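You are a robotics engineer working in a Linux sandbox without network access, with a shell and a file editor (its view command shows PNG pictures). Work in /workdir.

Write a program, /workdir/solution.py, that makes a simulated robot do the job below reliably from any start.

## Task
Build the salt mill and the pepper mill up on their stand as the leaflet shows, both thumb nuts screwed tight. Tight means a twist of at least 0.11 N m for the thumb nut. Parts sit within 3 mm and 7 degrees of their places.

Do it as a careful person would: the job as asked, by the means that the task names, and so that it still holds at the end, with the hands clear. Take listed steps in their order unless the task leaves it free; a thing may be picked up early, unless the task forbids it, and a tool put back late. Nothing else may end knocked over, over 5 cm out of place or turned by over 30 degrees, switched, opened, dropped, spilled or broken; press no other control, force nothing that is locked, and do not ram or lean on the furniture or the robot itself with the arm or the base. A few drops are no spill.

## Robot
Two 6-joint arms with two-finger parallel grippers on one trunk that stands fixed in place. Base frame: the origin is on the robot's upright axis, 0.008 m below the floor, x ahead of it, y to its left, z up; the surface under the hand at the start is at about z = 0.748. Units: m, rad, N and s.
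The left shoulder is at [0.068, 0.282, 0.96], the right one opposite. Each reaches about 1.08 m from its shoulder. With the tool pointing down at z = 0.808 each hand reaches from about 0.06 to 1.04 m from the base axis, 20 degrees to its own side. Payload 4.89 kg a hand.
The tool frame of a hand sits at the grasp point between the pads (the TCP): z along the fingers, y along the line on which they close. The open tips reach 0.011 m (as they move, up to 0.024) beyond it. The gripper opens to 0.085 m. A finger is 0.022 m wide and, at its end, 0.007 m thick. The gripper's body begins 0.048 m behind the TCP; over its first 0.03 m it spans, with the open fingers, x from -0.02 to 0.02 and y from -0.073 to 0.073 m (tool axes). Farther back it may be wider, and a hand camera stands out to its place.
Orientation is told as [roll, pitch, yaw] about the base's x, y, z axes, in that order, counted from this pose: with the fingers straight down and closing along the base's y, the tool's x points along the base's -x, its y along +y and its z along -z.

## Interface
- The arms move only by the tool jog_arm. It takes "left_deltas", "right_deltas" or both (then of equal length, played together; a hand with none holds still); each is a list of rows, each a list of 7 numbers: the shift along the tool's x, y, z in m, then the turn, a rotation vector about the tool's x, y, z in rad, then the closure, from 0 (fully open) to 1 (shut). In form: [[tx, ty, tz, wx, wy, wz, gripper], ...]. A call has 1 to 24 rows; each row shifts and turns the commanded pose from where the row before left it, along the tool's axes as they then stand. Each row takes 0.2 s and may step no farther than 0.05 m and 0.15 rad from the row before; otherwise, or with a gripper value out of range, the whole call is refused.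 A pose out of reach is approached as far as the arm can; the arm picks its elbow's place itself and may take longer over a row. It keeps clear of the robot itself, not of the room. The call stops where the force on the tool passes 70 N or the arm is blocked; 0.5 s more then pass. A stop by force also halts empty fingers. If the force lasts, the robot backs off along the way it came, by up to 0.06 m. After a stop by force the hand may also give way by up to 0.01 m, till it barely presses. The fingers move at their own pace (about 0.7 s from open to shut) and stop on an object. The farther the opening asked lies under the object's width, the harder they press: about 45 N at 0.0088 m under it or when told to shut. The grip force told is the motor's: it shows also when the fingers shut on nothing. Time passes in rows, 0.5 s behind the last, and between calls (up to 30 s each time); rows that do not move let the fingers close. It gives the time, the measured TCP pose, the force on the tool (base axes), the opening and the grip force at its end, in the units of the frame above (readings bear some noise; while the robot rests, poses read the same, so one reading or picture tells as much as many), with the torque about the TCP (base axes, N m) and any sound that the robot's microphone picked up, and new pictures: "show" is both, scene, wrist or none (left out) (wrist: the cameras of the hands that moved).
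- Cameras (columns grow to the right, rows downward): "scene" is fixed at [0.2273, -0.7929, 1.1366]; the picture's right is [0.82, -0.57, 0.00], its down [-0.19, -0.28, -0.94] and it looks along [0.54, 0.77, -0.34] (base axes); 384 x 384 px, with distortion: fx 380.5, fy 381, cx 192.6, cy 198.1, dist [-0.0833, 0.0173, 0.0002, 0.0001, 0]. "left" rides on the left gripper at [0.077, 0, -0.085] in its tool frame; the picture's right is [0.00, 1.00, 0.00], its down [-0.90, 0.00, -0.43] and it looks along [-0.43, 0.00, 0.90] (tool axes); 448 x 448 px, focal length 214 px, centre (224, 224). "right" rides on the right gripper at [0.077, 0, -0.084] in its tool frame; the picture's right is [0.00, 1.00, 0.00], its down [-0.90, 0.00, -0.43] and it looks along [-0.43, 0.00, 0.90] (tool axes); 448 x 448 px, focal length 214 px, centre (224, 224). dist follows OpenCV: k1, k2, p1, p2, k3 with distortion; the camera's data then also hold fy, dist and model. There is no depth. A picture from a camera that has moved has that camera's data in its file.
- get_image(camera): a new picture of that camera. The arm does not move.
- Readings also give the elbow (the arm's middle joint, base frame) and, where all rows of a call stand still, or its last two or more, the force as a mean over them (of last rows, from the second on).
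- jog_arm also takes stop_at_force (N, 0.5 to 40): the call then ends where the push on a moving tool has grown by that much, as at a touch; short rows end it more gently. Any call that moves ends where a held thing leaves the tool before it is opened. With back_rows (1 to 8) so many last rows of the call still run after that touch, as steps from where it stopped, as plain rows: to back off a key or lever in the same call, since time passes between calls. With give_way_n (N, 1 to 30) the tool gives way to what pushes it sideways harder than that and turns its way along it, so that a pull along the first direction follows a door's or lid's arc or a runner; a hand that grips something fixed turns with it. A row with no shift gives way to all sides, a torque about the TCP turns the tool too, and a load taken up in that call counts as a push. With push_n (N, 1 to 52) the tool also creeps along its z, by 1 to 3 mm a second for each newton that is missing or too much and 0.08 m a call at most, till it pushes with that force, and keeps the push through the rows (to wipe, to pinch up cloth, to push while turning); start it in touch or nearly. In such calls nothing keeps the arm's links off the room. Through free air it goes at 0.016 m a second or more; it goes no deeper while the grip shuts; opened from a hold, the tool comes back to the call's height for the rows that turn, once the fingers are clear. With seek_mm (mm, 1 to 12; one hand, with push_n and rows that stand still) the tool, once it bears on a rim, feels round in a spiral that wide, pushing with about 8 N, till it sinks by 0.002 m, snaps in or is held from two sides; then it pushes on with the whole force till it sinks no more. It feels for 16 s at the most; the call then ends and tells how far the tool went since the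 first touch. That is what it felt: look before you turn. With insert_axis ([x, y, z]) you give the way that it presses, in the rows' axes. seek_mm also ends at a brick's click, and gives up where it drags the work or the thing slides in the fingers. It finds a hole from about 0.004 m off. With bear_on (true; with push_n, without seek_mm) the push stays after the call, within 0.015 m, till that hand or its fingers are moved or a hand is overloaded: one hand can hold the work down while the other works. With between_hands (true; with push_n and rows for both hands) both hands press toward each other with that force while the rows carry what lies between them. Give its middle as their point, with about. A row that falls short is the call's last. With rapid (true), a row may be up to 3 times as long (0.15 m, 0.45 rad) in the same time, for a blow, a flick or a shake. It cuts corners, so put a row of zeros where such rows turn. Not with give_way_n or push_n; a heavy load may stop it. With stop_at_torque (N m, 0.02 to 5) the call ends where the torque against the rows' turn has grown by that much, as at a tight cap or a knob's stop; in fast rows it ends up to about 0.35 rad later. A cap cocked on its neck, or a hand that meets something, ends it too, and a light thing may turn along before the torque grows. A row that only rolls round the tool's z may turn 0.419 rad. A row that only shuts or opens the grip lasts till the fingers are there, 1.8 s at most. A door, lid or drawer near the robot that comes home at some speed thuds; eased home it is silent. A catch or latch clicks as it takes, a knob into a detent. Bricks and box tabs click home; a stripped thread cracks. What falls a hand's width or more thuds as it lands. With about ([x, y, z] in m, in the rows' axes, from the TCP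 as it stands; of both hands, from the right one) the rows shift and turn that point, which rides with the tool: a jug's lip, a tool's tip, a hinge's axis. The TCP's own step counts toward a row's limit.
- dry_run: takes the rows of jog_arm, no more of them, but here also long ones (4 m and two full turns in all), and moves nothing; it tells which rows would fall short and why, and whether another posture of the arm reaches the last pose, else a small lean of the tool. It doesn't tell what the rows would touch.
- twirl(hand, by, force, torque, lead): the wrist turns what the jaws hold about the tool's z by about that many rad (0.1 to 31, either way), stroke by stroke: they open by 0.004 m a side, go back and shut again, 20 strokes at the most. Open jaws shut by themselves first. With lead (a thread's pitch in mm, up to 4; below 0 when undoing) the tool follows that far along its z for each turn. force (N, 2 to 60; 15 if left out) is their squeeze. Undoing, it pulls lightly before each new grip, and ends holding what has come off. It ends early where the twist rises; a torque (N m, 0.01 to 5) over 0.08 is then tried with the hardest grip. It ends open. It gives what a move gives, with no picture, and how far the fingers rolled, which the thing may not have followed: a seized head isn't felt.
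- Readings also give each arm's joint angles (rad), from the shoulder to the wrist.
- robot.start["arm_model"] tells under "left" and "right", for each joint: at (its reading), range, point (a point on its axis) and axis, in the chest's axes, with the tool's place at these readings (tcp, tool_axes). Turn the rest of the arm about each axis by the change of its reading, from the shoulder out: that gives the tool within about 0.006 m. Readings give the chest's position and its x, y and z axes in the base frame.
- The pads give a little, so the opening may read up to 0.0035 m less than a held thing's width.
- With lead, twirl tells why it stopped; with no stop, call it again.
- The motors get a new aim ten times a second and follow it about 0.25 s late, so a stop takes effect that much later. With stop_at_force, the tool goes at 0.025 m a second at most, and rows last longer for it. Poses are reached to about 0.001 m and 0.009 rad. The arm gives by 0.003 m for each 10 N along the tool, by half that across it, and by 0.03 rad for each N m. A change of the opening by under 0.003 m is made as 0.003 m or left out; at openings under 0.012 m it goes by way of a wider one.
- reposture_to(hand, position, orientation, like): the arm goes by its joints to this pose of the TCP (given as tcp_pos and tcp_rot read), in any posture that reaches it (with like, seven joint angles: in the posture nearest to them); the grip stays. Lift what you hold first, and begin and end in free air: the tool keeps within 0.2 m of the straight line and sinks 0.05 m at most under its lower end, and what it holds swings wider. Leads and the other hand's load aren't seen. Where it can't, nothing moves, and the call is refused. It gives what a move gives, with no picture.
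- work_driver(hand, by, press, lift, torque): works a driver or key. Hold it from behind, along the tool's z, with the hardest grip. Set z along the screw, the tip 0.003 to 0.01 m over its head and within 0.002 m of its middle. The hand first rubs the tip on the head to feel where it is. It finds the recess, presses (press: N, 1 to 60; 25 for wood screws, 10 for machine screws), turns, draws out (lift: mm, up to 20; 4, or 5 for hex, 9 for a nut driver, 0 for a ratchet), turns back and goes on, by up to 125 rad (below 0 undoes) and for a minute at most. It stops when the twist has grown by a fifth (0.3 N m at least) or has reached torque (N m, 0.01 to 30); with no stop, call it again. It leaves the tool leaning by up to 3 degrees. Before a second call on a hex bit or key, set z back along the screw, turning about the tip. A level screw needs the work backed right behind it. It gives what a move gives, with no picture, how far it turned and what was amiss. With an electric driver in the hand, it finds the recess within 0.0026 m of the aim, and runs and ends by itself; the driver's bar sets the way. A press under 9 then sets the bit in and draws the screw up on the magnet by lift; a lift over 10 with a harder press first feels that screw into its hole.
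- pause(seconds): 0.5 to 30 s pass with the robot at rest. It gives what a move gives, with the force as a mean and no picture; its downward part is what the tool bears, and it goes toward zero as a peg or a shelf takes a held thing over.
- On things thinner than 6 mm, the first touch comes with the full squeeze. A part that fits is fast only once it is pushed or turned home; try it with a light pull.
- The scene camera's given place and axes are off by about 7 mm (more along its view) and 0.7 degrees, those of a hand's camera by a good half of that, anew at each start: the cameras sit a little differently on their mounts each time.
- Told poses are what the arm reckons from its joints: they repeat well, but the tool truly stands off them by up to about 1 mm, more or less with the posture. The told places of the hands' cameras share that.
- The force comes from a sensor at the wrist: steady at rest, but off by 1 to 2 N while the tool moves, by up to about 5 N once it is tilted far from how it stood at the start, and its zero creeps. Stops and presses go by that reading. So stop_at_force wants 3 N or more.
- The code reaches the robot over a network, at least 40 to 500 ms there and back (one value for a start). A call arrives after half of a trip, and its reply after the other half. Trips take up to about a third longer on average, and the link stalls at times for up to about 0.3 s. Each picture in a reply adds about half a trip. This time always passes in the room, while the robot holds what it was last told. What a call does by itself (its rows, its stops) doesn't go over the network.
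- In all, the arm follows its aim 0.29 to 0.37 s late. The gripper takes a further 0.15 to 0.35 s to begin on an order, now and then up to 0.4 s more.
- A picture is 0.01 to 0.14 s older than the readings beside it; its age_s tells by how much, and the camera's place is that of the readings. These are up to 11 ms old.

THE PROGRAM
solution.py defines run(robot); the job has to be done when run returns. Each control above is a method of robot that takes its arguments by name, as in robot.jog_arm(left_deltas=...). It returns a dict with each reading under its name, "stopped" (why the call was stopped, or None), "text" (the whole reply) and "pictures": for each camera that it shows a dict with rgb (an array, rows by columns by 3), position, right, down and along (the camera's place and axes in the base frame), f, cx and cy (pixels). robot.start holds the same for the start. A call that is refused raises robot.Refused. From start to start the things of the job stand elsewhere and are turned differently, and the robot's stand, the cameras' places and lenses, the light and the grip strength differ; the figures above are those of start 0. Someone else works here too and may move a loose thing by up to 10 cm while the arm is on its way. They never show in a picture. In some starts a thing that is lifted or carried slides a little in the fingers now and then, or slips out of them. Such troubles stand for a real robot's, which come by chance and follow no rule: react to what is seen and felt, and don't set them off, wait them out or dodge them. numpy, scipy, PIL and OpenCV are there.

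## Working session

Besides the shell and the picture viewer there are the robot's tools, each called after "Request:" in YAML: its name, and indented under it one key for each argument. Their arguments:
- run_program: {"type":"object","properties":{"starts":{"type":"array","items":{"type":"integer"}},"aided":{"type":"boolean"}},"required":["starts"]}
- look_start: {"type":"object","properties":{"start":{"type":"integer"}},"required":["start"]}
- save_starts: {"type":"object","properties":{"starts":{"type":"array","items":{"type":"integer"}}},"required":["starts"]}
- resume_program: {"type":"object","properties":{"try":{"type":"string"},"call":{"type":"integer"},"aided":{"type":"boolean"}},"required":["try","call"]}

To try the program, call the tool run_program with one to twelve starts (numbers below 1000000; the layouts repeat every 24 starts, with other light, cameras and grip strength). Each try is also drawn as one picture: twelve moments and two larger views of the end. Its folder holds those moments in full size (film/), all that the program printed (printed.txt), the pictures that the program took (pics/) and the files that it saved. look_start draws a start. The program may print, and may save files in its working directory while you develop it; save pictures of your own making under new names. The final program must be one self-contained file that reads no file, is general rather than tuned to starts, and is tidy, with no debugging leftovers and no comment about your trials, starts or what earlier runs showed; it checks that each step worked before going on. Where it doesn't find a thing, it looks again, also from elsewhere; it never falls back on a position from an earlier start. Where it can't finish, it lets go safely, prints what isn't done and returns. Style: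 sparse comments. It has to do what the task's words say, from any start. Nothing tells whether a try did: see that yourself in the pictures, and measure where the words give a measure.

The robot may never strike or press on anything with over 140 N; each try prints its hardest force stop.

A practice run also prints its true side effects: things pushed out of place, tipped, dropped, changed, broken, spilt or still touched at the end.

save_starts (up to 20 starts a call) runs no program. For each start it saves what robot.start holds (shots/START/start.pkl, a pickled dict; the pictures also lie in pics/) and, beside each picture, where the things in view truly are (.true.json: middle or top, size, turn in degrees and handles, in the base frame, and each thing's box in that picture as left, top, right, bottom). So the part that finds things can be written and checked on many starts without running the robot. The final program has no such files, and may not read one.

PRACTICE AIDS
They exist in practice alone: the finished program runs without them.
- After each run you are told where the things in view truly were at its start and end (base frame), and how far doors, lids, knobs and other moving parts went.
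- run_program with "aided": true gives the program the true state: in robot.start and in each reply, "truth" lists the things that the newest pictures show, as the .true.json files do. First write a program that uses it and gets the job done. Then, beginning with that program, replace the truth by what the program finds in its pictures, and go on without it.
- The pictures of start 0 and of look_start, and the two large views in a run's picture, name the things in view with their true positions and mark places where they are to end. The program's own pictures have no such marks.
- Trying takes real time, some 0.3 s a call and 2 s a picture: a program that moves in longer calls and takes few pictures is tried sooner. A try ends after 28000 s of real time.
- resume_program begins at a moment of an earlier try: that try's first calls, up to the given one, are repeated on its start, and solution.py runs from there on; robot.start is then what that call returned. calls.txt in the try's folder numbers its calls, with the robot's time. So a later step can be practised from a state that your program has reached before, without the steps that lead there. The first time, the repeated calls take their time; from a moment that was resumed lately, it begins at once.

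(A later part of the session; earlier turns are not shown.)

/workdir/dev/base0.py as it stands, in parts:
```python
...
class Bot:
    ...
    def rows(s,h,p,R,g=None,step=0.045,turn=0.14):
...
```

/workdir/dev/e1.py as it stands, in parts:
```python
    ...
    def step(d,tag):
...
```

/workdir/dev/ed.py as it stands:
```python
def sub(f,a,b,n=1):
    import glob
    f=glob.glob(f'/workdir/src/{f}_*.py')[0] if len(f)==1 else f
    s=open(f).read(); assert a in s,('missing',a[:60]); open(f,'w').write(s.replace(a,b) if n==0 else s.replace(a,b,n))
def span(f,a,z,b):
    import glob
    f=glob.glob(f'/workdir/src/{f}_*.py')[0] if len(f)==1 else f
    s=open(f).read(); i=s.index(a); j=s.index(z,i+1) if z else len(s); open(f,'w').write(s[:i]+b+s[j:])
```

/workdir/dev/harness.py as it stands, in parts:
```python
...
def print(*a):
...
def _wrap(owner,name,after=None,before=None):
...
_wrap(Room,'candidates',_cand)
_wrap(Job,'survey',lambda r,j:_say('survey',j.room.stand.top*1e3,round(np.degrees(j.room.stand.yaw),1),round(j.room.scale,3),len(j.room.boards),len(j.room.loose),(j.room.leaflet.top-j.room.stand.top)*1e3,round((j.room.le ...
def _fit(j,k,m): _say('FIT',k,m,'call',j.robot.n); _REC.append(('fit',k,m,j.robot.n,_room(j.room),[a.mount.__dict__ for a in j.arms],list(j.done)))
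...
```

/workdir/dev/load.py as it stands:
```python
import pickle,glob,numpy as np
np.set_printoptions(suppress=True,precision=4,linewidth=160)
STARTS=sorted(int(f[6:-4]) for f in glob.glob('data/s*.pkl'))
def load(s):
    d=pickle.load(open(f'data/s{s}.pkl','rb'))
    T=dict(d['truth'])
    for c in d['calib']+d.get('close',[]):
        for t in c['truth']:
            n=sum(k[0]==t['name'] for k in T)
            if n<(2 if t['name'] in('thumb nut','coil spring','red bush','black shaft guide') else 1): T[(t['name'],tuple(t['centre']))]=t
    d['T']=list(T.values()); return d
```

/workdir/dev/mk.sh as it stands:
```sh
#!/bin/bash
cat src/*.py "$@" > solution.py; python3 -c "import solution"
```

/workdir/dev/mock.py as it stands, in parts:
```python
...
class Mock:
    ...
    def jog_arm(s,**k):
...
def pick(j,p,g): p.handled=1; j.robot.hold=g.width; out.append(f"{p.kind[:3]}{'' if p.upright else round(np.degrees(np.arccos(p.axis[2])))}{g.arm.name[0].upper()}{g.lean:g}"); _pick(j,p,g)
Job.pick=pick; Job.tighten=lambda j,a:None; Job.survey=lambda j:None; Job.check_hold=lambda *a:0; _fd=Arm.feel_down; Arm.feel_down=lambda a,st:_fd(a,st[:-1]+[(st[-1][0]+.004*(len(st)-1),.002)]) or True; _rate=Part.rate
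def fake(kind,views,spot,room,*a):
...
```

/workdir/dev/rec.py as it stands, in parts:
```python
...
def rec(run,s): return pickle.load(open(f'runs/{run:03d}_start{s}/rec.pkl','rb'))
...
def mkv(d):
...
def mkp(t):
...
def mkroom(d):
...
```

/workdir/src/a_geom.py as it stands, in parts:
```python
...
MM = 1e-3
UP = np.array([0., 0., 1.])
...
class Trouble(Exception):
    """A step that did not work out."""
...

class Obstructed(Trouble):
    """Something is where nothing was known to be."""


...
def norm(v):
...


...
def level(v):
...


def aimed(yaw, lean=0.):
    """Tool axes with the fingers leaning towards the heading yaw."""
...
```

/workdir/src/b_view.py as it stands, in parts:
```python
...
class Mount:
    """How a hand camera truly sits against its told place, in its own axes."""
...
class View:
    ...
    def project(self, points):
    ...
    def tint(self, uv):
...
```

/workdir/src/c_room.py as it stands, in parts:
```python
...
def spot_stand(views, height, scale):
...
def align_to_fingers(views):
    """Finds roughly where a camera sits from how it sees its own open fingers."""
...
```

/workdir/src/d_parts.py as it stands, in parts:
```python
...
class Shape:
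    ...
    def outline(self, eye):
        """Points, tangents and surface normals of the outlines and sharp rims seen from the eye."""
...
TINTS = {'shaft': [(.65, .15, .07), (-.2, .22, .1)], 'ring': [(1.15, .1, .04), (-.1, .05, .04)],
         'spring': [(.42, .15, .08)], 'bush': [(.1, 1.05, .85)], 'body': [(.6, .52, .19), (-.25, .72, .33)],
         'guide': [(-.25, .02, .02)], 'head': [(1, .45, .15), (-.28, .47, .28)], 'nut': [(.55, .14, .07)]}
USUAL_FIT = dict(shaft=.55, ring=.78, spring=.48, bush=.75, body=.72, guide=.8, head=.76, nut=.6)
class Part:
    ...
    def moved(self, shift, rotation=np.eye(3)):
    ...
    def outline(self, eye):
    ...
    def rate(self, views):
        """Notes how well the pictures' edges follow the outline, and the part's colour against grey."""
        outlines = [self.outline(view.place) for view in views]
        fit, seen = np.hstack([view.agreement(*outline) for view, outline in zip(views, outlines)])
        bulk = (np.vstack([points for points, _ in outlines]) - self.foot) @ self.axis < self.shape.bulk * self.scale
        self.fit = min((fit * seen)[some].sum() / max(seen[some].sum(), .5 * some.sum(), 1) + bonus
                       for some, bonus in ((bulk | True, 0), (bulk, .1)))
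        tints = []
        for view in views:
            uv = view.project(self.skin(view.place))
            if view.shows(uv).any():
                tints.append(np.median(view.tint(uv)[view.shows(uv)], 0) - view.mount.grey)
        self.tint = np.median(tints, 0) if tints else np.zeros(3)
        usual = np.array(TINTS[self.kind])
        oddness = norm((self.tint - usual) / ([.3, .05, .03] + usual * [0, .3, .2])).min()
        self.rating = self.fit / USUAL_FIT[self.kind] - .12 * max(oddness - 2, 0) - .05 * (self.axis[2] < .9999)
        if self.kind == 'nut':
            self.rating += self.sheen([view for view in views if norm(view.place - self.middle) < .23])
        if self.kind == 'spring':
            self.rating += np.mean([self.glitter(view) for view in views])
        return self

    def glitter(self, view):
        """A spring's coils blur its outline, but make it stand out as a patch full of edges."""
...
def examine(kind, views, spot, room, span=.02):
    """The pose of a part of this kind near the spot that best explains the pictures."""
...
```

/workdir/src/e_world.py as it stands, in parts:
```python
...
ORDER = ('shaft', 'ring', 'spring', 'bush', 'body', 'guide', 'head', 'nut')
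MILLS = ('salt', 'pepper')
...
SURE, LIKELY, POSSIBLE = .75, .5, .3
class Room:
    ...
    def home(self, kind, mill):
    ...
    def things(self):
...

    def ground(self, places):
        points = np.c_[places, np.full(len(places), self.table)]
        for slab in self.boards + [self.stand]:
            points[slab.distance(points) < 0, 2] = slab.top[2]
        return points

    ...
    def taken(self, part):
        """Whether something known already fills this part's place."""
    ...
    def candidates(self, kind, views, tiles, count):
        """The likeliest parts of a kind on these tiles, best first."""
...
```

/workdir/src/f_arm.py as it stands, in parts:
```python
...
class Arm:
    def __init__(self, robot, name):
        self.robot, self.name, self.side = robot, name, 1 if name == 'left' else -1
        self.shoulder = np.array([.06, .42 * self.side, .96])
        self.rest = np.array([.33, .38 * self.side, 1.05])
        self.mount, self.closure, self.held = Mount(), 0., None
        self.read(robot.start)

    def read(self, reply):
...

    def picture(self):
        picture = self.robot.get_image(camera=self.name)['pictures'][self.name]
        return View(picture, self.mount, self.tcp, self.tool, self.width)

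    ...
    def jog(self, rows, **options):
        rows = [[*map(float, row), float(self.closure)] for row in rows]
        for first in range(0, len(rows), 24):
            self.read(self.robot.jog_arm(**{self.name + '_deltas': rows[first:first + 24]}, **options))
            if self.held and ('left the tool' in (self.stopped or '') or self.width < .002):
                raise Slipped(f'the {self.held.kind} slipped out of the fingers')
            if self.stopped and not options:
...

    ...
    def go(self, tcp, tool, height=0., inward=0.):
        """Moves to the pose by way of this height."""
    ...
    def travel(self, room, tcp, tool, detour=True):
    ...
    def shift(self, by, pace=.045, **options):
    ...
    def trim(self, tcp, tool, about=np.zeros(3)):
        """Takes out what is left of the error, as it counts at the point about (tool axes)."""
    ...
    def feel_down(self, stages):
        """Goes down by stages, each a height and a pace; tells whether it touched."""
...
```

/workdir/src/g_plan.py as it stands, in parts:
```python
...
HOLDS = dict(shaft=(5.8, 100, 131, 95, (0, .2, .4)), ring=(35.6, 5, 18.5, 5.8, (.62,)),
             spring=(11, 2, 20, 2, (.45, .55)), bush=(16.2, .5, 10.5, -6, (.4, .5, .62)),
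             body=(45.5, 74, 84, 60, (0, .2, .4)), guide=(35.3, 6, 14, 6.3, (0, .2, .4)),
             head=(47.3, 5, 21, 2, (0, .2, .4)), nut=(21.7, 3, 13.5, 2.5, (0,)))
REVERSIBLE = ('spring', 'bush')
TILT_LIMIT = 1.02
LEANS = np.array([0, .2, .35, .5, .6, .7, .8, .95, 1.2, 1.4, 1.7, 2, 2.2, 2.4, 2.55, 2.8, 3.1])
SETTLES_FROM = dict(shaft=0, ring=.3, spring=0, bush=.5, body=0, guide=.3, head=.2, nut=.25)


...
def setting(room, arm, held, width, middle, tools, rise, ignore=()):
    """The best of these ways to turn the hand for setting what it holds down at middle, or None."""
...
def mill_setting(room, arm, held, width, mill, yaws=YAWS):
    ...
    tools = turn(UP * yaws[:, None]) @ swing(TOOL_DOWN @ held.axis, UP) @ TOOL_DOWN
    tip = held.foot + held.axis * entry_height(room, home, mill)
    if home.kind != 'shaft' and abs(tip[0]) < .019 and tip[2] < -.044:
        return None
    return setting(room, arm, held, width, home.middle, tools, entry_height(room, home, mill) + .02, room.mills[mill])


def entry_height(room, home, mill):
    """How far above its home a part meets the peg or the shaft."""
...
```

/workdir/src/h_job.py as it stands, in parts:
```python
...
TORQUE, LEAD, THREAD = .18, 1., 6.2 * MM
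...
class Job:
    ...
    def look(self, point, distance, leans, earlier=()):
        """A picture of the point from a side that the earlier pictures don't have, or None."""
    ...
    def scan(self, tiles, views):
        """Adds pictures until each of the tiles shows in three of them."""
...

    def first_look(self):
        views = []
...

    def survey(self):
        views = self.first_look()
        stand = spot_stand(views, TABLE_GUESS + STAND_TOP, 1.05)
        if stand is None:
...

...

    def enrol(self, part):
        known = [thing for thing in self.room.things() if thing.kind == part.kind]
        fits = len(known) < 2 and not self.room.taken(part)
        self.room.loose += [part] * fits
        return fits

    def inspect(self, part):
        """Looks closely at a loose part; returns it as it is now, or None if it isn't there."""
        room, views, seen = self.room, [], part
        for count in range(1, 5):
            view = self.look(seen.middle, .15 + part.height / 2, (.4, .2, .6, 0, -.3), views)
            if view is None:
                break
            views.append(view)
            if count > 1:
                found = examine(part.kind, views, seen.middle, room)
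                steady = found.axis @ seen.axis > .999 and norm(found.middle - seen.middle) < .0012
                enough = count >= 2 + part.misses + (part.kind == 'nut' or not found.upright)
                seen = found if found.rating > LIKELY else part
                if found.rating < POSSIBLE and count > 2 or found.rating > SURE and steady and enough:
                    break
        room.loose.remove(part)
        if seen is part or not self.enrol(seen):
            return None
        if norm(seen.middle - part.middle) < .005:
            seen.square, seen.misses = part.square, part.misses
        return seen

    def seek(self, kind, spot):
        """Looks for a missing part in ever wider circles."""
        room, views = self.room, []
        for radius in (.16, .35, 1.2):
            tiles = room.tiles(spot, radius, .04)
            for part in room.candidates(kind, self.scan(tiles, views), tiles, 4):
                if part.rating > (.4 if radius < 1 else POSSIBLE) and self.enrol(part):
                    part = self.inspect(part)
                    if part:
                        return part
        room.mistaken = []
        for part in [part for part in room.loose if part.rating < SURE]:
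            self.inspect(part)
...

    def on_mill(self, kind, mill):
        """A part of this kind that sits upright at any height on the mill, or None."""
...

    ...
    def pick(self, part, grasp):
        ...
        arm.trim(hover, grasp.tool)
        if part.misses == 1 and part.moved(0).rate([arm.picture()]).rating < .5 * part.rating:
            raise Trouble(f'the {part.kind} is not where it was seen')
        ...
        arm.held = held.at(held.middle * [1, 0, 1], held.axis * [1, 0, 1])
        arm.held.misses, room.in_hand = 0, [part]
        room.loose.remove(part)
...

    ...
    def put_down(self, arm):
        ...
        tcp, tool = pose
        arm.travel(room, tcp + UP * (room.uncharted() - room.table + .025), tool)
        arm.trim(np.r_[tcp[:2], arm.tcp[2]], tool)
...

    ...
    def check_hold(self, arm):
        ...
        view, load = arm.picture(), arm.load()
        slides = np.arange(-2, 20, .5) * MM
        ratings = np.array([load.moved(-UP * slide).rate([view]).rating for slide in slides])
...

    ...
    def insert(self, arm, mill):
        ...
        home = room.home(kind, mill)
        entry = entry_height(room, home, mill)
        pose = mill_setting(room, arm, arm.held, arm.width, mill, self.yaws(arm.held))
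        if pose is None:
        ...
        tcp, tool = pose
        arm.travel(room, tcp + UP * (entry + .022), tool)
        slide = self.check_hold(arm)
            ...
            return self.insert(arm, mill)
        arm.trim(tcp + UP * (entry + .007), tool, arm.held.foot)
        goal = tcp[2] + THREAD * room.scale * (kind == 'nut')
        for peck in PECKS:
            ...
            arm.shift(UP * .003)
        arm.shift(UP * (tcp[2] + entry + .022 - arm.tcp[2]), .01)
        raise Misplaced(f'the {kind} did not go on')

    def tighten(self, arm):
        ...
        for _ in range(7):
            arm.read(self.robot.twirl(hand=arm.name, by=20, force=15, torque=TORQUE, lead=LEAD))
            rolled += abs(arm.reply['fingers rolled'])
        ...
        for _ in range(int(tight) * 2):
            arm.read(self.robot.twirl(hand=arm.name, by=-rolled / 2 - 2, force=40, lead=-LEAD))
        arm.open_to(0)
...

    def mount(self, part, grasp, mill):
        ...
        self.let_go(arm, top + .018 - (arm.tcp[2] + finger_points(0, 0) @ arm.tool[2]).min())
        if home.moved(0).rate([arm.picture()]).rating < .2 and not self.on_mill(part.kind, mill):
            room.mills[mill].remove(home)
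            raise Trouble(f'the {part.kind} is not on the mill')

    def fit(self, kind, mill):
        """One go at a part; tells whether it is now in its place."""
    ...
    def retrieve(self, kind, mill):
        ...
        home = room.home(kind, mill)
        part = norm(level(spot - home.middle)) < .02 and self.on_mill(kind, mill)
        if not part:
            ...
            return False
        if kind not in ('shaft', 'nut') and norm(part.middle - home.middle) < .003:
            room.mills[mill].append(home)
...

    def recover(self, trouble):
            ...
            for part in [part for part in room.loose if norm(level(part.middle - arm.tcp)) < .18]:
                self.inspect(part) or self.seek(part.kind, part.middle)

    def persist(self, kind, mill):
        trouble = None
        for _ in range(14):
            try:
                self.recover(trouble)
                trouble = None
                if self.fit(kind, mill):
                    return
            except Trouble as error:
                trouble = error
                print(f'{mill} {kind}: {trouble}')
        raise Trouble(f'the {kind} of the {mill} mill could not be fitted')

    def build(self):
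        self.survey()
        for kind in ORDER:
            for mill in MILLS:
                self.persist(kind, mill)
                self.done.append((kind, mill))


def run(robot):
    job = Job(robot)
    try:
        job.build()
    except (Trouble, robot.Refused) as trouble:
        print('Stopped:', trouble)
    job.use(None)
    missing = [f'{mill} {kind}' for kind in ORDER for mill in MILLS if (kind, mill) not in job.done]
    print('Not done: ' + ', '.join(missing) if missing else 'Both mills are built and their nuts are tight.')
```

```bash
cd /workdir && sed -n '/def crop/,/class TRoom/p' dev/common.py; export OMP_NUM_THREADS=1 && cat > dev/x3.py <<'E'
exec(open('dev/rec.py').read())
ims=[]
def cr(v,p,h=40):
    u=np.round(v.project(p.middle)).astype(int); im=cv2.getRectSubPix(v.rgb,(2*h,2*h),(float(u[0]),float(u[1]))); k=160/(2*h); im=cv2.resize(im,(160,160),interpolation=cv2.INTER_CUBIC)[:,:,::-1].copy()
    for q in v.project(p.outline(v.place)[0])[::2]: cv2.circle(im,tuple(np.int32((q-u+h)*k)),0,(0,255,0))
    return im
for s in (32,39,42,45):
    for r in rec(17,s):
        if r[0]=='on_mill':
            room=mkroom(r[4]); ims+=[cr(mkv(d),room.home(r[1],r[3])) for d in r[2]]; break
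for s,k in ((25,'guide'),(37,'body'),(45,'ring'),(37,'shaft')):
    for r in rec(17,s):
        if r[0]=='hold' and r[1][0]==k:
            v=mkv(r[2][-1]); p=mkp(r[1]).moved(v.tcp,v.tool).rate([v])
            if p.fit/USUAL_FIT[k]<.5: ims.append(cr(v,p,90)); print(s,k)
while len(ims)%6: ims.append(ims[0]*0)
cv2.imwrite('m.png',np.vstack([np.hstack(ims[i:i+6]) for i in range(0,len(ims),6)]))
E
python3 dev/x3.py; grep -A8 "hold guide" runs/017_start25/log.txt | cut -c1-140 | grep -E "hold|seated|touch"; grep -A4 "hold body" runs/017_start37/log.txt | cut -c1-140| grep -E "hold|seated|touch";  grep -A3 "hold ring" runs/017_start45/log.txt | cut -c1-140| grep -E "hold|seated|touch"
```

```text
def crop(v,p,r,parts=(),size=200,text=''):
    uv=v.project(p); r=r*v.f/norm(p-v.place)+6; k=size/2/r
    A=np.array([[k,0,size/2-uv[0]*k],[0,k,size/2-uv[1]*k]])
    im=cv2.warpAffine(np.ascontiguousarray(v.rgb[:,:,::-1]),A,(size,size),flags=cv2.INTER_CUBIC); im=(255*(im/255.)**.7).astype(np.uint8)
    for q in parts:
        for x in v.project(q.outline(v.place)[0]): cv2.circle(im,tuple(np.round(A@np.r_[x,1]).astype(int)),0,(0,255,0))
    im=im[::-1,::-1].copy(); cv2.putText(im,text,(2,10),0,.4,(0,255,255)); return im
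def sheet(ims,n=9,f='m.png'):
    ims=list(ims)
    while len(ims)%n: ims.append(ims[0]*0)
    cv2.imwrite(f,np.vstack([np.hstack(ims[i:i+n]) for i in range(0,len(ims),n)]))
class TRoom:
25 guide
37 body
37 body
45 ring
37 shaft
583   hold guide[608.8  68.4 929.1] tilt0 r1.06 b-0.13 | black err[-0.2  0.4 -4.9] tilt0 slide-0.0 st0.80
593     touch 8.4 [-0.6  0.2  0.4]
593   seated [-0.6  0.2  0.4] [0.2, 0.0, 0.1]
625   hold guide[603.3 -34.8 929.2] tilt0 r0.89 b-0.57 | black err[0.3 0.2 0.2] tilt0 slide-0.0 st0.84
635     touch 8.2 [-0.2 -0.2  0.2]
635   seated [-0.2 -0.2  0.2] [-0.9, 0.5, -0.1]
551   hold body[642.5 277.2 968.4] tilt0 r1.10 b0.42 | pale  err[-0.5  0.2 -0.6] tilt0 slide7.0 st0.83
564     touch 7.6 [ 0.  -0.2 -0.4]
564   seated [ 0.  -0.2 -0.4] [0.6, 0.0, 0.1]
680   hold body[650.9 173.8 968.2] tilt0 r1.17 b-0.38 | dark  err[-1.1 -1.2 -0.8] tilt1 slide7.0 st0.86
690     touch 7.8 [ 0.4 -0.2 15.8]
697     touch 7.7 [-1.1 -0.5 -0.3]
697   seated [-1.1 -0.5 -0.3] [-0.3, 0.0, 0.2]
225   hold ring[681.4 128.2 922.9] tilt0 r0.93 b1.06 | white err[-0.6  1.2 -0.1] tilt0 slide0.0 st0.79
238     touch 8.4 [ 0.5 -0.2  0.4]
238   seated [ 0.5 -0.2  0.4] [0.7, -1.3, -0.3]
266   hold ring[686.2  26.3 923.8] tilt0 r0.92 b0.44 | grey  err[-0.8  0.3 -1.2] tilt0 slide0.0 st0.90
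279     touch 7.7 [-0.1 -0.1 -0.3]
279   seated [-0.1 -0.1 -0.3] [1.0, -2.1, -0.3]
```

View /workdir/m.png

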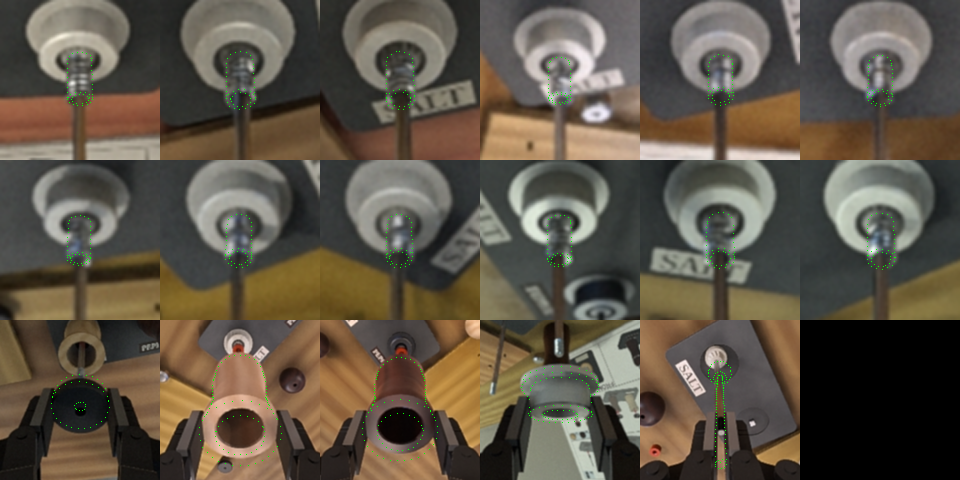

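```bash
cd /workdir && export OMP_NUM_THREADS=1 && PYTHONPATH=dev python3 - <<'E'
from ed import *
sub('d',"""            self.rating += np.mean([self.glitter(view) for view in views])
""","""            self.rating += np.mean([self.glitter(view) for view in views]) + .15 * (abs(self.axis[2]) < .01)
""")
sub('e',"""    def ground(self, places):""","""    def count(self, kind):
        return sum(thing.kind == kind for thing in self.things())

    def ground(self, places):""")
sub('f',"""    def picture(self):""","""    def call(self, control, **arguments):
        try:
            self.read(getattr(self.robot, control)(**arguments))
        except self.robot.Refused as refusal:
            raise Trouble(f'{control} was refused: {refusal}') from refusal

    def picture(self):""")
sub('f',"""            self.read(self.robot.jog_arm(**{self.name + '_deltas': rows[first:first + 24]}, **options))
            if self.held and ('left the tool' in (self.stopped or '') or self.width < .002):""",
"""            self.call('jog_arm', **{self.name + '_deltas': rows[first:first + 24]}, **options)
            if self.held and ('left the tool' in (self.stopped or '') or self.width < .65 * self.grip):""")
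sub('f',"self.mount, self.closure, self.held = Mount(), 0., None","self.mount, self.closure, self.held, self.grip = Mount(), 0., None, 0.")
sub('g',"spring=(11, 2, 20, 2, (.45, .55))","spring=(11, 2, 20, 2, (.45, .55, .62))")
sub('g',"REVERSIBLE = ('spring', 'bush')\n","""REVERSIBLE = ('spring', 'bush')
# Half width (x) and face (z) of the palm and of the wrist behind it, which a shaft's tip must not meet.
PALM_STEPS = ((.019, -.044), (.061, -.078))
HEADROOM = .034
""")
sub('g',"""    if home.kind != 'shaft' and abs(tip[0]) < .019 and tip[2] < -.044:
        return None
    return setting(room, arm, held, width, home.middle, tools, entry_height(room, home, mill) + .02, room.mills[mill])""",
"""    if home.kind != 'shaft' and any(abs(tip[0]) < half and tip[2] < face for half, face in PALM_STEPS):
        return None
    return setting(room, arm, held, width, home.middle, tools, entry + HEADROOM, room.mills[mill])""")
sub('g',"""    tip = held.foot + held.axis * entry_height(room, home, mill)""","""    entry = entry_height(room, home, mill)
    tip = held.foot + held.axis * entry""")
sub('h',"PECKS = ","LOOKALIKE = dict(nut='spring', spring='nut')\nPECKS = ")
span('h',"    def first_look(self):","        stand = spot_stand(views, TABLE","""    def first_look(self, offset):
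        views = []
        for arm in self.arms:
            arm.go(np.r_[arm.tcp[:2], max(arm.tcp[2], 1.04)], arm.tool)
        for arm in self.arms:
            arm.go(arm.rest, aimed(0))
        for arm in self.arms:
            for x, y, lean in ((.55, .3, 0), (.68, .42, .05), (.7, .3, .35), (.7, .12, .4), (.69, .2, .1),
                               (.69, .03, .1), (.56, .08, .05)):
                arm.go(np.array([x - offset, (y + offset) * arm.side, 1.04]), aimed(0, lean))
                views.append(arm.picture())
            arm.go(arm.rest, aimed(0))
            align_to_fingers([view for view in views if view.mount is arm.mount])
        return views

    def survey(self, offset):
        views = self.first_look(offset)
""")
span('h',"    def enrol(self, part):","    def on_mill(","""    def enrol(self, part):
        fits = self.room.count(part.kind) < 2 and not self.room.taken(part)
        if fits:
            self.room.loose.append(part)
        return fits

    def identify(self, kind, views, spot):
        found = examine(kind, views, spot, self.room)
        if kind in LOOKALIKE and found.rating < 1:
            return max(found, examine(LOOKALIKE[kind], views, spot, self.room), key=lambda part: part.rating)
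        return found

    def inspect(self, part):
        \"\"\"Looks closely at a loose part; returns it as it is now, or None if it isn't there.\"\"\"
        room, views, seen = self.room, [], part
        if part not in room.loose:
            return None
        for count in range(1, 5):
            view = self.look(seen.middle, .15 + part.height / 2, (.4, .2, .6, 0, -.3), views)
            if view is None:
                break
            views.append(view)
            if count > 1:
                found = self.identify(seen.kind, views, seen.middle)
                steady = found.axis @ seen.axis > .999 and norm(found.middle - seen.middle) < .0012
                enough = count >= 2 + part.misses + (part.kind == 'nut' or not found.upright)
                seen = found if found.rating > LIKELY else part
                if found.rating < POSSIBLE and count > 2 or found.rating > SURE and steady and enough:
                    break
        room.loose.remove(part)
        if seen.kind != part.kind and room.count(seen.kind) == 2:
            for rival in [rival for rival in room.loose if rival.kind == seen.kind]:
                self.inspect(rival)
        if seen is part or not self.enrol(seen) or seen.kind != part.kind:
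            return None
        if norm(seen.middle - part.middle) < .005:
            seen.square, seen.misses = part.square, part.misses
        return seen

    def seek(self, kind, spot):
        \"\"\"Looks for a missing part in ever wider circles, then among parts taken for something else.\"\"\"
        room, views, known = self.room, [], self.room.count(kind)
        for radius in (.16, .35, 1.2):
            tiles = room.tiles(spot, radius, .04)
            for part in room.candidates(kind, self.scan(tiles, views), tiles, 4):
                if part.rating > (.4 if radius < 1 else POSSIBLE) and self.enrol(part):
                    self.inspect(part)
                if room.count(kind) > known:
                    return True
        room.mistaken = []
        for part in [part for part in room.loose if part.rating < SURE or part.kind == LOOKALIKE.get(kind)]:
            self.inspect(part)
        return room.count(kind) > known

    def find(self, kind, mill):
        \"\"\"The part for this mill, freshly measured.\"\"\"
        room, spot = self.room, self.room.stand.top
        stale = list(room.loose)
        for _ in range(8):
            if room.count(kind) < 2:
                stale = list(room.loose)
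                if not self.seek(kind, spot):
                    raise Missing(f'a {kind} was not found')
                continue
            parts = [part for part in room.loose if part.kind == kind]
            if len(TINTS[kind]) > 1:
                part = max(parts, key=lambda part: part.tint[0] - part.tint[2])
            else:
                part = min(parts, key=lambda part: norm(part.middle - self.active.tcp) + part.misses)
            if part not in stale:
                return part
            self.inspect(part)
            spot = part.middle
        raise Trouble(f'the {kind} could not be told from the other one')

""")
sub('a',"class Obstructed(","""class Missing(Trouble):
    \"\"\"A part is nowhere to be seen.\"\"\"


class Obstructed(""")
sub('h',"""        if part.misses == 1 and part.moved(0)""","""        distinct = part.upright or part.kind not in LOOKALIKE
        if distinct and part.misses == 1 and part.moved(0)""")
sub('h',"arm.held.misses, room.in_hand = 0, [part]","arm.held.misses, arm.grip, room.in_hand = 0, width, [part]")
sub('h',"room.table + .025), tool)","room.table + HEADROOM), tool)")
sub('h',"arm.travel(room, tcp + UP * (entry + .022), tool)","arm.travel(room, tcp + UP * (entry + HEADROOM), tool)")
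sub('h',"slides = np.arange(-2, 20, .5) * MM","slides = np.arange(-2, 24, .5) * MM")
sub('h',"""        arm.trim(tcp + UP * (entry + .007), tool, arm.held.foot)
""","""        hover = arm.tcp[2]
        if arm.feel_down([(tcp[2] + entry + .007, .005)]):
            arm.shift(UP * (hover - arm.tcp[2]), .01)
            raise Trouble(f'the {kind} hangs too low in the fingers')
""")
sub('h',"arm.shift(UP * (tcp[2] + entry + .022 - arm.tcp[2]), .01)","arm.shift(UP * (hover - arm.tcp[2]), .01)")
sub('h',"arm.read(self.robot.twirl(hand=arm.name, by=20, force=15, torque=TORQUE, lead=LEAD))","arm.call('twirl', hand=arm.name, by=20, force=15, torque=TORQUE, lead=LEAD)")
sub('h',"arm.read(self.robot.twirl(hand=arm.name, by=-rolled / 2 - 2, force=40, lead=-LEAD))","arm.call('twirl', hand=arm.name, by=-rolled / 2 - 2, force=40, lead=-LEAD)")
sub('h',"""        if home.moved(0).rate([arm.picture()]).rating < .2 and not self.on_mill(part.kind, mill):
            room.mills[mill].remove(home)
            raise Trouble(f'the {part.kind} is not on the mill')
""","""        if part.kind != 'spring' and home.moved(0).rate([arm.picture()]).rating < .2 and not self.on_mill(part.kind, mill):
            room.mills[mill].remove(home)
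            if self.seek(part.kind, home.middle):
                raise Trouble(f'the {part.kind} did not stay on the mill')
            room.mills[mill].append(home)
""")
span('h',"        part = norm(level(spot - home.middle)) < .02 and self.on_mill","        if kind not in ('shaft', 'nut')","""        over_mill = norm(level(spot - home.middle)) < .02
        part = over_mill and kind != 'spring' and self.on_mill(kind, mill)
        if not part:
            if self.seek(kind, spot):
                return False
            # A spring is hard to see on its shaft; the bush will feel whether it is there.
            part = home if over_mill and kind == 'spring' else self.on_mill(kind, mill)
        if not part:
            raise Missing(f'the fallen {kind} was not found')
""")
sub('h',"""                self.inspect(part) or self.seek(part.kind, part.middle)
""","""                if not self.inspect(part) and room.count(part.kind) < 2:
                    self.seek(part.kind, part.middle)
""")
span('h',"    def persist(self, kind, mill):",None,"""    def persist(self, kind, mill):
        trouble, patience = None, 16
        while patience > 0:
            try:
                self.recover(trouble)
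                trouble = None
                if self.fit(kind, mill):
                    return
            except Trouble as error:
                trouble = error
                print(f'{mill} {kind}: {trouble}')
            patience -= 5 if isinstance(trouble, Missing) else 1
        raise Trouble(f'the {kind} of the {mill} mill could not be fitted')

    def build(self):
        if not any(attempt(self.survey, offset) for offset in (0, .03, .06)):
            raise Trouble('the work place could not be made out')
        for kind in ORDER:
            for mill in MILLS:
                self.persist(kind, mill)
                self.done.append((kind, mill))

    def withdraw(self):
        \"\"\"Sets down whatever is still held and parks both hands.\"\"\"
        arm = self.active
        if arm.held and not attempt(self.put_down, arm):
            attempt(arm.lower, self.room.table, .005)
            attempt(self.let_go, arm, .1)
        if self.room:
            attempt(self.use, None)


def attempt(step, *arguments):
    try:
        step(*arguments)
    except Trouble as trouble:
        print('Trouble:', trouble)
        return False
    return True


def run(robot):
    job = Job(robot)
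    attempt(job.build)
    job.withdraw()
    missing = [f'{mill} {kind}' for kind in ORDER for mill in MILLS if (kind, mill) not in job.done]
    print('Not done: ' + ', '.join(missing) if missing else 'Both mills are built and their nuts are tight.')
""")
sub('dev/harness.py',"_wrap(Job,'survey',lambda r,j:","_wrap(Job,'survey',lambda r,j,o:")
sub('dev/mock.py',"Job.survey=lambda j:None","Job.survey=lambda j,o:None")
E
dev/mk.sh dev/harness.py && (python3 dev/mock.py 0 1 3 9 10 11 > /tmp/a.txt 2>&1 & python3 dev/mock.py 12 15 16 19 21 22 8; wait; cat /tmp/a.txt)
```

```text
Traceback (most recent call last):
  File "/workdir/dev/mock.py", line 37, in <module>
    align_to_fingers=lambda v:0; T=room.tiles(room.stand.top,.53,.04); n=len(job.scan(T[abs((T-room.stand.top)@room.front)<.3],job.first_look()))
                                                                                                                               ~~~~~~~~~~~~~~^^
TypeError: Job.first_look() missing 1 required positional argument: 'offset'Traceback (most recent call last):
  File "/workdir/dev/mock.py", line 37, in <module>
    align_to_fingers=lambda v:0; T=room.tiles(room.stand.top,.53,.04); n=len(job.scan(T[abs((T-room.stand.top)@room.front)<.3],job.first_look()))
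                                                                                                                               ~~~~~~~~~~~~~~^^
TypeError: Job.first_look() missing 1 required positional argument: 'offset'
```

```bash
cd /workdir && export OMP_NUM_THREADS=1 && sed -i 's/job.first_look()/job.first_look(0)/' dev/mock.py && (python3 dev/mock.py 0 1 3 9 10 11 > /tmp/a.txt 2>&1 & python3 dev/mock.py 12 15 16 19 21 22; wait; cat /tmp/a.txt) | cut -c1-250
```

```text
salt shaft: the shaft hangs too low in the fingers
salt shaft: the shaft hangs too low in the fingers
salt shaft: the shaft hangs too low in the fingers
salt shaft: the shaft hangs too low in the fingers
salt shaft: the shaft hangs too low in the fingers
salt shaft: the shaft hangs too low in the fingers
salt shaft: the shaft hangs too low in the fingers
salt shaft: the shaft hangs too low in the fingers
salt shaft: the shaft hangs too low in the fingers
salt shaft: the shaft hangs too low in the fingers
salt shaft: the shaft hangs too low in the fingers
salt shaft: the shaft hangs too low in the fingers
salt shaft: the shaft hangs too low in the fingers
salt shaft: the shaft hangs too low in the fingers
salt shaft: the shaft hangs too low in the fingers
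salt shaft: the shaft hangs too low in the fingers
FAIL the shaft of the salt mill could not be fitted
12 25 618 33 0 shaL0 shaL0 shaL0 shaL0 shaL0 shaL0 shaL0 shaL0 shaL0 shaL0 shaL0 shaL0 shaL0 shaL0 shaL0 shaL0
salt shaft: the shaft hangs too low in the fingers
salt shaft: the shaft hangs too low in the fingers
salt shaft: the shaft hangs too low in the fingers
salt shaft: the shaft hangs too low in the fingers
salt shaft: the shaft hangs too low in the fingers
salt shaft: the shaft hangs too low in the fingers
salt shaft: the shaft hangs too low in the fingers
salt shaft: the shaft hangs too low in the fingers
salt shaft: the shaft hangs too low in the fingers
salt shaft: the shaft hangs too low in the fingers
salt shaft: the shaft hangs too low in the fingers
salt shaft: the shaft hangs too low in the fingers
salt shaft: the shaft hangs too low in the fingers
salt shaft: the shaft hangs too low in the fingers
salt shaft: the shaft hangs too low in the fingers
salt shaft: the shaft hangs too low in the fingers
FAIL the shaft of the salt mill could not be fitted
15 23 606 37 0 shaL0 shaL0 shaL0 shaL0 shaL0 shaL0 shaL0 shaL0 shaL0 shaL0 shaL0 shaL0 shaL0 shaL0 shaL0 shaL0
salt shaft: the shaft hangs too low in the fingers
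salt shaft: the shaft hangs too low in the fingers
salt shaft: the shaft hangs too low in the fingers
salt shaft: the shaft hangs too low in the fingers
salt shaft: the shaft hangs too low in the fingers
salt shaft: the shaft hangs too low in the fingers
salt shaft: the shaft hangs too low in the fingers
salt shaft: the shaft hangs too low in the fingers
salt shaft: the shaft hangs too low in the fingers
salt shaft: the shaft hangs too low in the fingers
salt shaft: the shaft hangs too low in the fingers
salt shaft: the shaft hangs too low in the fingers
salt shaft: the shaft hangs too low in the fingers
salt shaft: the shaft hangs too low in the fingers
salt shaft: the shaft hangs too low in the fingers
salt shaft: the shaft hangs too low in the fingers
FAIL the shaft of the salt mill could not be fitted
16 23 583 28 0 shaL0 shaL0 shaL0 shaL0 shaL0 shaL0 shaL0 shaL0 shaL0 shaL0 shaL0 shaL0 shaL0 shaL0 shaL0 shaL0
salt shaft: the shaft hangs too low in the fingers
salt shaft: the shaft hangs too low in the fingers
salt shaft: the shaft hangs too low in the fingers
salt shaft: the shaft hangs too low in the fingers
salt shaft: the shaft hangs too low in the fingers
salt shaft: the shaft hangs too low in the fingers
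salt shaft: the shaft hangs too low in the fingers
salt shaft: the shaft hangs too low in the fingers
salt shaft: the shaft hangs too low in the fingers
salt shaft: the shaft hangs too low in the fingers
salt shaft: the shaft hangs too low in the fingers
salt shaft: the shaft hangs too low in the fingers
salt shaft: the shaft hangs too low in the fingers
salt shaft: the shaft hangs too low in the fingers
salt shaft: the shaft hangs too low in the fingers
salt shaft: the shaft hangs too low in the fingers
FAIL the shaft of the salt mill could not be fitted
19 25 627 37 0 shaL0 shaL0 shaL0 shaL0 shaL0 shaL0 shaL0 shaL0 shaL0 shaL0 shaL0 shaL0 shaL0 shaL0 shaL0 shaL0
salt shaft: the shaft hangs too low in the fingers
salt shaft: the shaft hangs too low in the fingers
salt shaft: the shaft hangs too low in the fingers
salt shaft: the shaft hangs too low in the fingers
salt shaft: the shaft hangs too low in the fingers
salt shaft: the shaft hangs too low in the fingers
salt shaft: the shaft hangs too low in the fingers
salt shaft: the shaft hangs too low in the fingers
salt shaft: the shaft hangs too low in the fingers
salt shaft: the shaft hangs too low in the fingers
salt shaft: the shaft hangs too low in the fingers
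salt shaft: the shaft hangs too low in the fingers
salt shaft: the shaft hangs too low in the fingers
salt shaft: the shaft hangs too low in the fingers
salt shaft: the shaft hangs too low in the fingers
salt shaft: the shaft hangs too low in the fingers
FAIL the shaft of the salt mill could not be fitted
21 23 614 29 0 shaL0 shaL0 shaL0 shaL0 shaL0 shaL0 shaL0 shaL0 shaL0 shaL0 shaL0 shaL0 shaL0 shaL0 shaL0 shaL0
salt shaft: the shaft hangs too low in the fingers
salt shaft: the shaft hangs too low in the fingers
salt shaft: the shaft hangs too low in the fingers
salt shaft: the shaft hangs too low in the fingers
salt shaft: the shaft hangs too low in the fingers
salt shaft: the shaft hangs too low in the fingers
salt shaft: the shaft hangs too low in the fingers
salt shaft: the shaft hangs too low in the fingers
salt shaft: the shaft hangs too low in the fingers
salt shaft: the shaft hangs too low in the fingers
salt shaft: the shaft hangs too low in the fingers
salt shaft: the shaft hangs too low in the fingers
salt shaft: the shaft hangs too low in the fingers
salt shaft: the shaft hangs too low in the fingers
salt shaft: the shaft hangs too low in the fingers
salt shaft: the shaft hangs too low in the fingers
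FAIL the shaft of the salt mill could not be fitted
22 25 627 27 0 shaL0.2 shaL0.2 shaL0.2 shaL0.2 shaL0.2 shaL0.2 shaL0.2 shaL0.2 shaL0.2 shaL0.2 shaL0.2 shaL0.2 shaL0.2 shaL0.2 shaL0.2 shaL0.2
salt shaft: the shaft hangs too low in the fingers
salt shaft: the shaft hangs too low in the fingers
salt shaft: the shaft hangs too low in the fingers
salt shaft: the shaft hangs too low in the fingers
salt shaft: the shaft hangs too low in the fingers
salt shaft: the shaft hangs too low in the fingers
salt shaft: the shaft hangs too low in the fingers
salt shaft: the shaft hangs too low in the fingers
salt shaft: the shaft hangs too low in the fingers
salt shaft: the shaft hangs too low in the fingers
salt shaft: the shaft hangs too low in the fingers
salt shaft: the shaft hangs too low in the fingers
salt shaft: the shaft hangs too low in the fingers
salt shaft: the shaft hangs too low in the fingers
salt shaft: the shaft hangs too low in the fingers
salt shaft: the shaft hangs too low in the fingers
FAIL the shaft of the salt mill could not be fitted
0 26 604 38 (0.82, 0) shaR0.2 shaR0 shaR0 shaR0 shaR0 shaR0 shaR0 shaR0 shaR0 shaR0 shaR0 shaR0 shaR0 shaR0 shaR0 shaR0
salt shaft: the shaft hangs too low in the fingers
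salt shaft: the shaft hangs too low in the fingers
salt shaft: the shaft hangs too low in the fingers
salt shaft: the shaft hangs too low in the fingers
salt shaft: the shaft hangs too low in the fingers
salt shaft: the shaft hangs too low in the fingers
salt shaft: the shaft hangs too low in the fingers
salt shaft: the shaft hangs too low in the fingers
salt shaft: the shaft hangs too low in the fingers
salt shaft: the shaft hangs too low in the fingers
salt shaft: the shaft hangs too low in the fingers
salt shaft: the shaft hangs too low in the fingers
salt shaft: the shaft hangs too low in the fingers
salt shaft: the shaft hangs too low in the fingers
salt shaft: the shaft hangs too low in the fingers
salt shaft: the shaft hangs too low in the fingers
FAIL the shaft of the salt mill could not be fitted
1 25 604 39 0 shaL0 shaL0 shaL0 shaL0 shaL0 shaL0 shaL0 shaL0 shaL0 shaL0 shaL0 shaL0 shaL0 shaL0 shaL0 shaL0
salt shaft: the shaft hangs too low in the fingers
salt shaft: the shaft hangs too low in the fingers
salt shaft: the shaft hangs too low in the fingers
salt shaft: the shaft hangs too low in the fingers
salt shaft: the shaft hangs too low in the fingers
salt shaft: the shaft hangs too low in the fingers
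salt shaft: the shaft hangs too low in the fingers
salt shaft: the shaft hangs too low in the fingers
salt shaft: the shaft hangs too low in the fingers
salt shaft: the shaft hangs too low in the fingers
salt shaft: the shaft hangs too low in the fingers
salt shaft: the shaft hangs too low in the fingers
salt shaft: the shaft hangs too low in the fingers
salt shaft: the shaft hangs too low in the fingers
salt shaft: the shaft hangs too low in the fingers
salt shaft: the shaft hangs too low in the fingers
FAIL the shaft of the salt mill could not be fitted
3 24 616 28 0 shaL0 shaL0 shaL0 shaL0 shaL0 shaL0 shaL0 shaL0 shaL0 shaL0 shaL0 shaL0 shaL0 shaL0 shaL0 shaL0
salt shaft: the shaft hangs too low in the fingers
salt shaft: the shaft hangs too low in the fingers
salt shaft: the shaft hangs too low in the fingers
salt shaft: the shaft hangs too low in the fingers
salt shaft: the shaft hangs too low in the fingers
salt shaft: the shaft hangs too low in the fingers
salt shaft: the shaft hangs too low in the fingers
salt shaft: the shaft hangs too low in the fingers
salt shaft: the shaft hangs too low in the fingers
salt shaft: the shaft hangs too low in the fingers
salt shaft: the shaft hangs too low in the fingers
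salt shaft: the shaft hangs too low in the fingers
salt shaft: the shaft hangs too low in the fingers
salt shaft: the shaft hangs too low in the fingers
salt shaft: the shaft hangs too low in the fingers
salt shaft: the shaft hangs too low in the fingers
FAIL the shaft of the salt mill could not be fitted
9 26 624 30 0 shaL0 shaL0 shaL0 shaL0 shaL0 shaL0 shaL0 shaL0 shaL0 shaL0 shaL0 shaL0 shaL0 shaL0 shaL0 shaL0
salt shaft: the shaft hangs too low in the fingers
salt shaft: the shaft hangs too low in the fingers
salt shaft: the shaft hangs too low in the fingers
salt shaft: the shaft hangs too low in the fingers
salt shaft: the shaft hangs too low in the fingers
salt shaft: the shaft hangs too low in the fingers
salt shaft: the shaft hangs too low in the fingers
salt shaft: the shaft hangs too low in the fingers
salt shaft: the shaft hangs too low in the fingers
salt shaft: the shaft hangs too low in the fingers
salt shaft: the shaft hangs too low in the fingers
salt shaft: the shaft hangs too low in the fingers
salt shaft: the shaft hangs too low in the fingers
salt shaft: the shaft hangs too low in the fingers
salt shaft: the shaft hangs too low in the fingers
salt shaft: the shaft hangs too low in the fingers
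FAIL the shaft of the salt mill could not be fitted
10 24 602 31 (0.82, 0) shaR0.4 shaR0 shaR0 shaR0 shaR0 shaR0 shaR0 shaR0 shaR0 shaR0 shaR0 shaR0 shaR0 shaR0 shaR0 shaR0
salt shaft: the shaft hangs too low in the fingers
salt shaft: the shaft hangs too low in the fingers
salt shaft: the shaft hangs too low in the fingers
salt shaft: the shaft hangs too low in the fingers
salt shaft: the shaft hangs too low in the fingers
salt shaft: the shaft hangs too low in the fingers
salt shaft: the shaft hangs too low in the fingers
salt shaft: the shaft hangs too low in the fingers
salt shaft: the shaft hangs too low in the fingers
salt shaft: the shaft hangs too low in the fingers
salt shaft: the shaft hangs too low in the fingers
salt shaft: the shaft hangs too low in the fingers
salt shaft: the shaft hangs too low in the fingers
salt shaft: the shaft hangs too low in the fingers
salt shaft: the shaft hangs too low in the fingers
salt shaft: the shaft hangs too low in the fingers
FAIL the shaft of the salt mill could not be fitted
11 25 606 27 0 shaL0 shaL0 shaL0 shaL0 shaL0 shaL0 shaL0 shaL0 shaL0 shaL0 shaL0 shaL0 shaL0 shaL0 shaL0 shaL0
```

```bash
cd /workdir && export OMP_NUM_THREADS=1 && sed -i 's/,.002)\]) or True;/,.002)]) or len(st)>1;/' dev/mock.py && (python3 dev/mock.py 0 1 3 9 10 11 > /tmp/a.txt 2>&1 & python3 dev/mock.py 12 15 16 19 21 22 2>&1; wait; cat /tmp/a.txt) | uniq | cut -c1-150 | head -24
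```

```text
12 25 716 19 (0.81, 0) shaL0 shaR0 rinR0.62 rinR0.62 sprR0.55 sprR0.55 busR0.4 busL0.4 bodL0.2 bodR0.2 gui43R0.35 guiR0 guiL0 heaR0 heaR0 nutL0 nutR0 
15 23 800 30 (0.81, 0) shaL0 shaL0 rinL0.62 rinL0.62 sprL0.45 sprL0.45 busL0.4 busL0.4 bodL0 bod90R1.7 bod90R-0.8 bodR0 guiR0 guiL0 heaL0 heaL0 nut180
16 23 809 21 (0.81, 0) shaL0 shaR0 rinR0.62 rinR0.62 sprR0.45 spr90R0.6 sprR0.45 busR0.4 busR0.4 bod90R-0.95 bodR0 bod90R-1.7 bod90R0.8 bodR0 guiL0 gu
19 25 854 27 (0.81, 0) shaL0 shaR0 rinR0.62 rinR0.62 spr90R-1.7 spr90R-0.8 sprR0.62 sprR0.62 busR0.4 bus90R0.95 busR0.4 bodL0.4 bodR0.4 guiL0 gui23R-0
21 23 685 17 (0.81, -1) shaL0 shaL0.2 rinL0.62 rinL0.62 sprL0.45 sprL0.45 busL0.4 busL0.4 bod90L1.7 bod90L-0.8 bodL0 bodL0.2 guiL0 guiL0 heaL0 heaL0 n
22 25 768 22 (0.81, -1) shaL0.2 shaR0 rinR0.62 rinR0.62 sprR0.55 sprR0.55 busR0.4 busL0.4 bodL0.4 bodR0 guiL0.2 guiR0 heaR0 heaR0.2 nut180R-2.55 nut90
0 26 695 23 (0.82, 0) shaR0.2 shaR0 rinR0.62 rinR0.62 sprR0.55 sprR0.55 busR0.4 busR0.4 bodR0 bodR0.2 guiR0 guiR0 hea26R-0.2 heaR0 heaR0 nutR0 nutR0 n
1 25 707 24 (0.82, 0) shaL0 shaL0.2 rinL0.62 rinL0.62 spr90L0.6 sprL0.45 sprL0.55 busL0.4 busL0.4 bodL0 bodR0 guiR0 guiL0 hea18R0 heaR0 heaR0 nutR0 nu
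3 24 837 27 (0.81, -1) shaL0 shaR0 rinR0.62 rinR0.62 sprR0.55 sprR0.55 busR0.4 busR0.4 bod90L1.7 bod90L-0.8 bodL0.2 bodR0.2 gui31R0 guiR0 guiL0 hea17R
9 26 717 24 0 shaL0 shaR0.2 rinR0.62 rinR0.62 sprR0.45 sprL0.45 busL0.4 busL0.4 bodL0.2 bodR0.4 guiL0 gui36R-0.2 guiR0 heaR0 hea20R0 heaR0 nutR0 nutL0
10 24 722 22 (0.82, 0) shaR0.4 shaR0 rinR0.62 rinR0.62 sprR0.62 sprR0.62 busR0.4 busR0.4 bod90L1.7 bod90L-0.8 bodL0.4 bodR0.4 guiR0 guiL0 heaR0 hea16L
11 25 769 20 (0.81, 0) shaL0 shaR0 rinR0.62 rinR0.62 sprR0.55 sprR0.55 busL0.4 busR0.4 bod90L2.4 bod90L-0.8 bodL0.2 bod90R0.95 bodR0 guiR0 gui43L0.2 g
```

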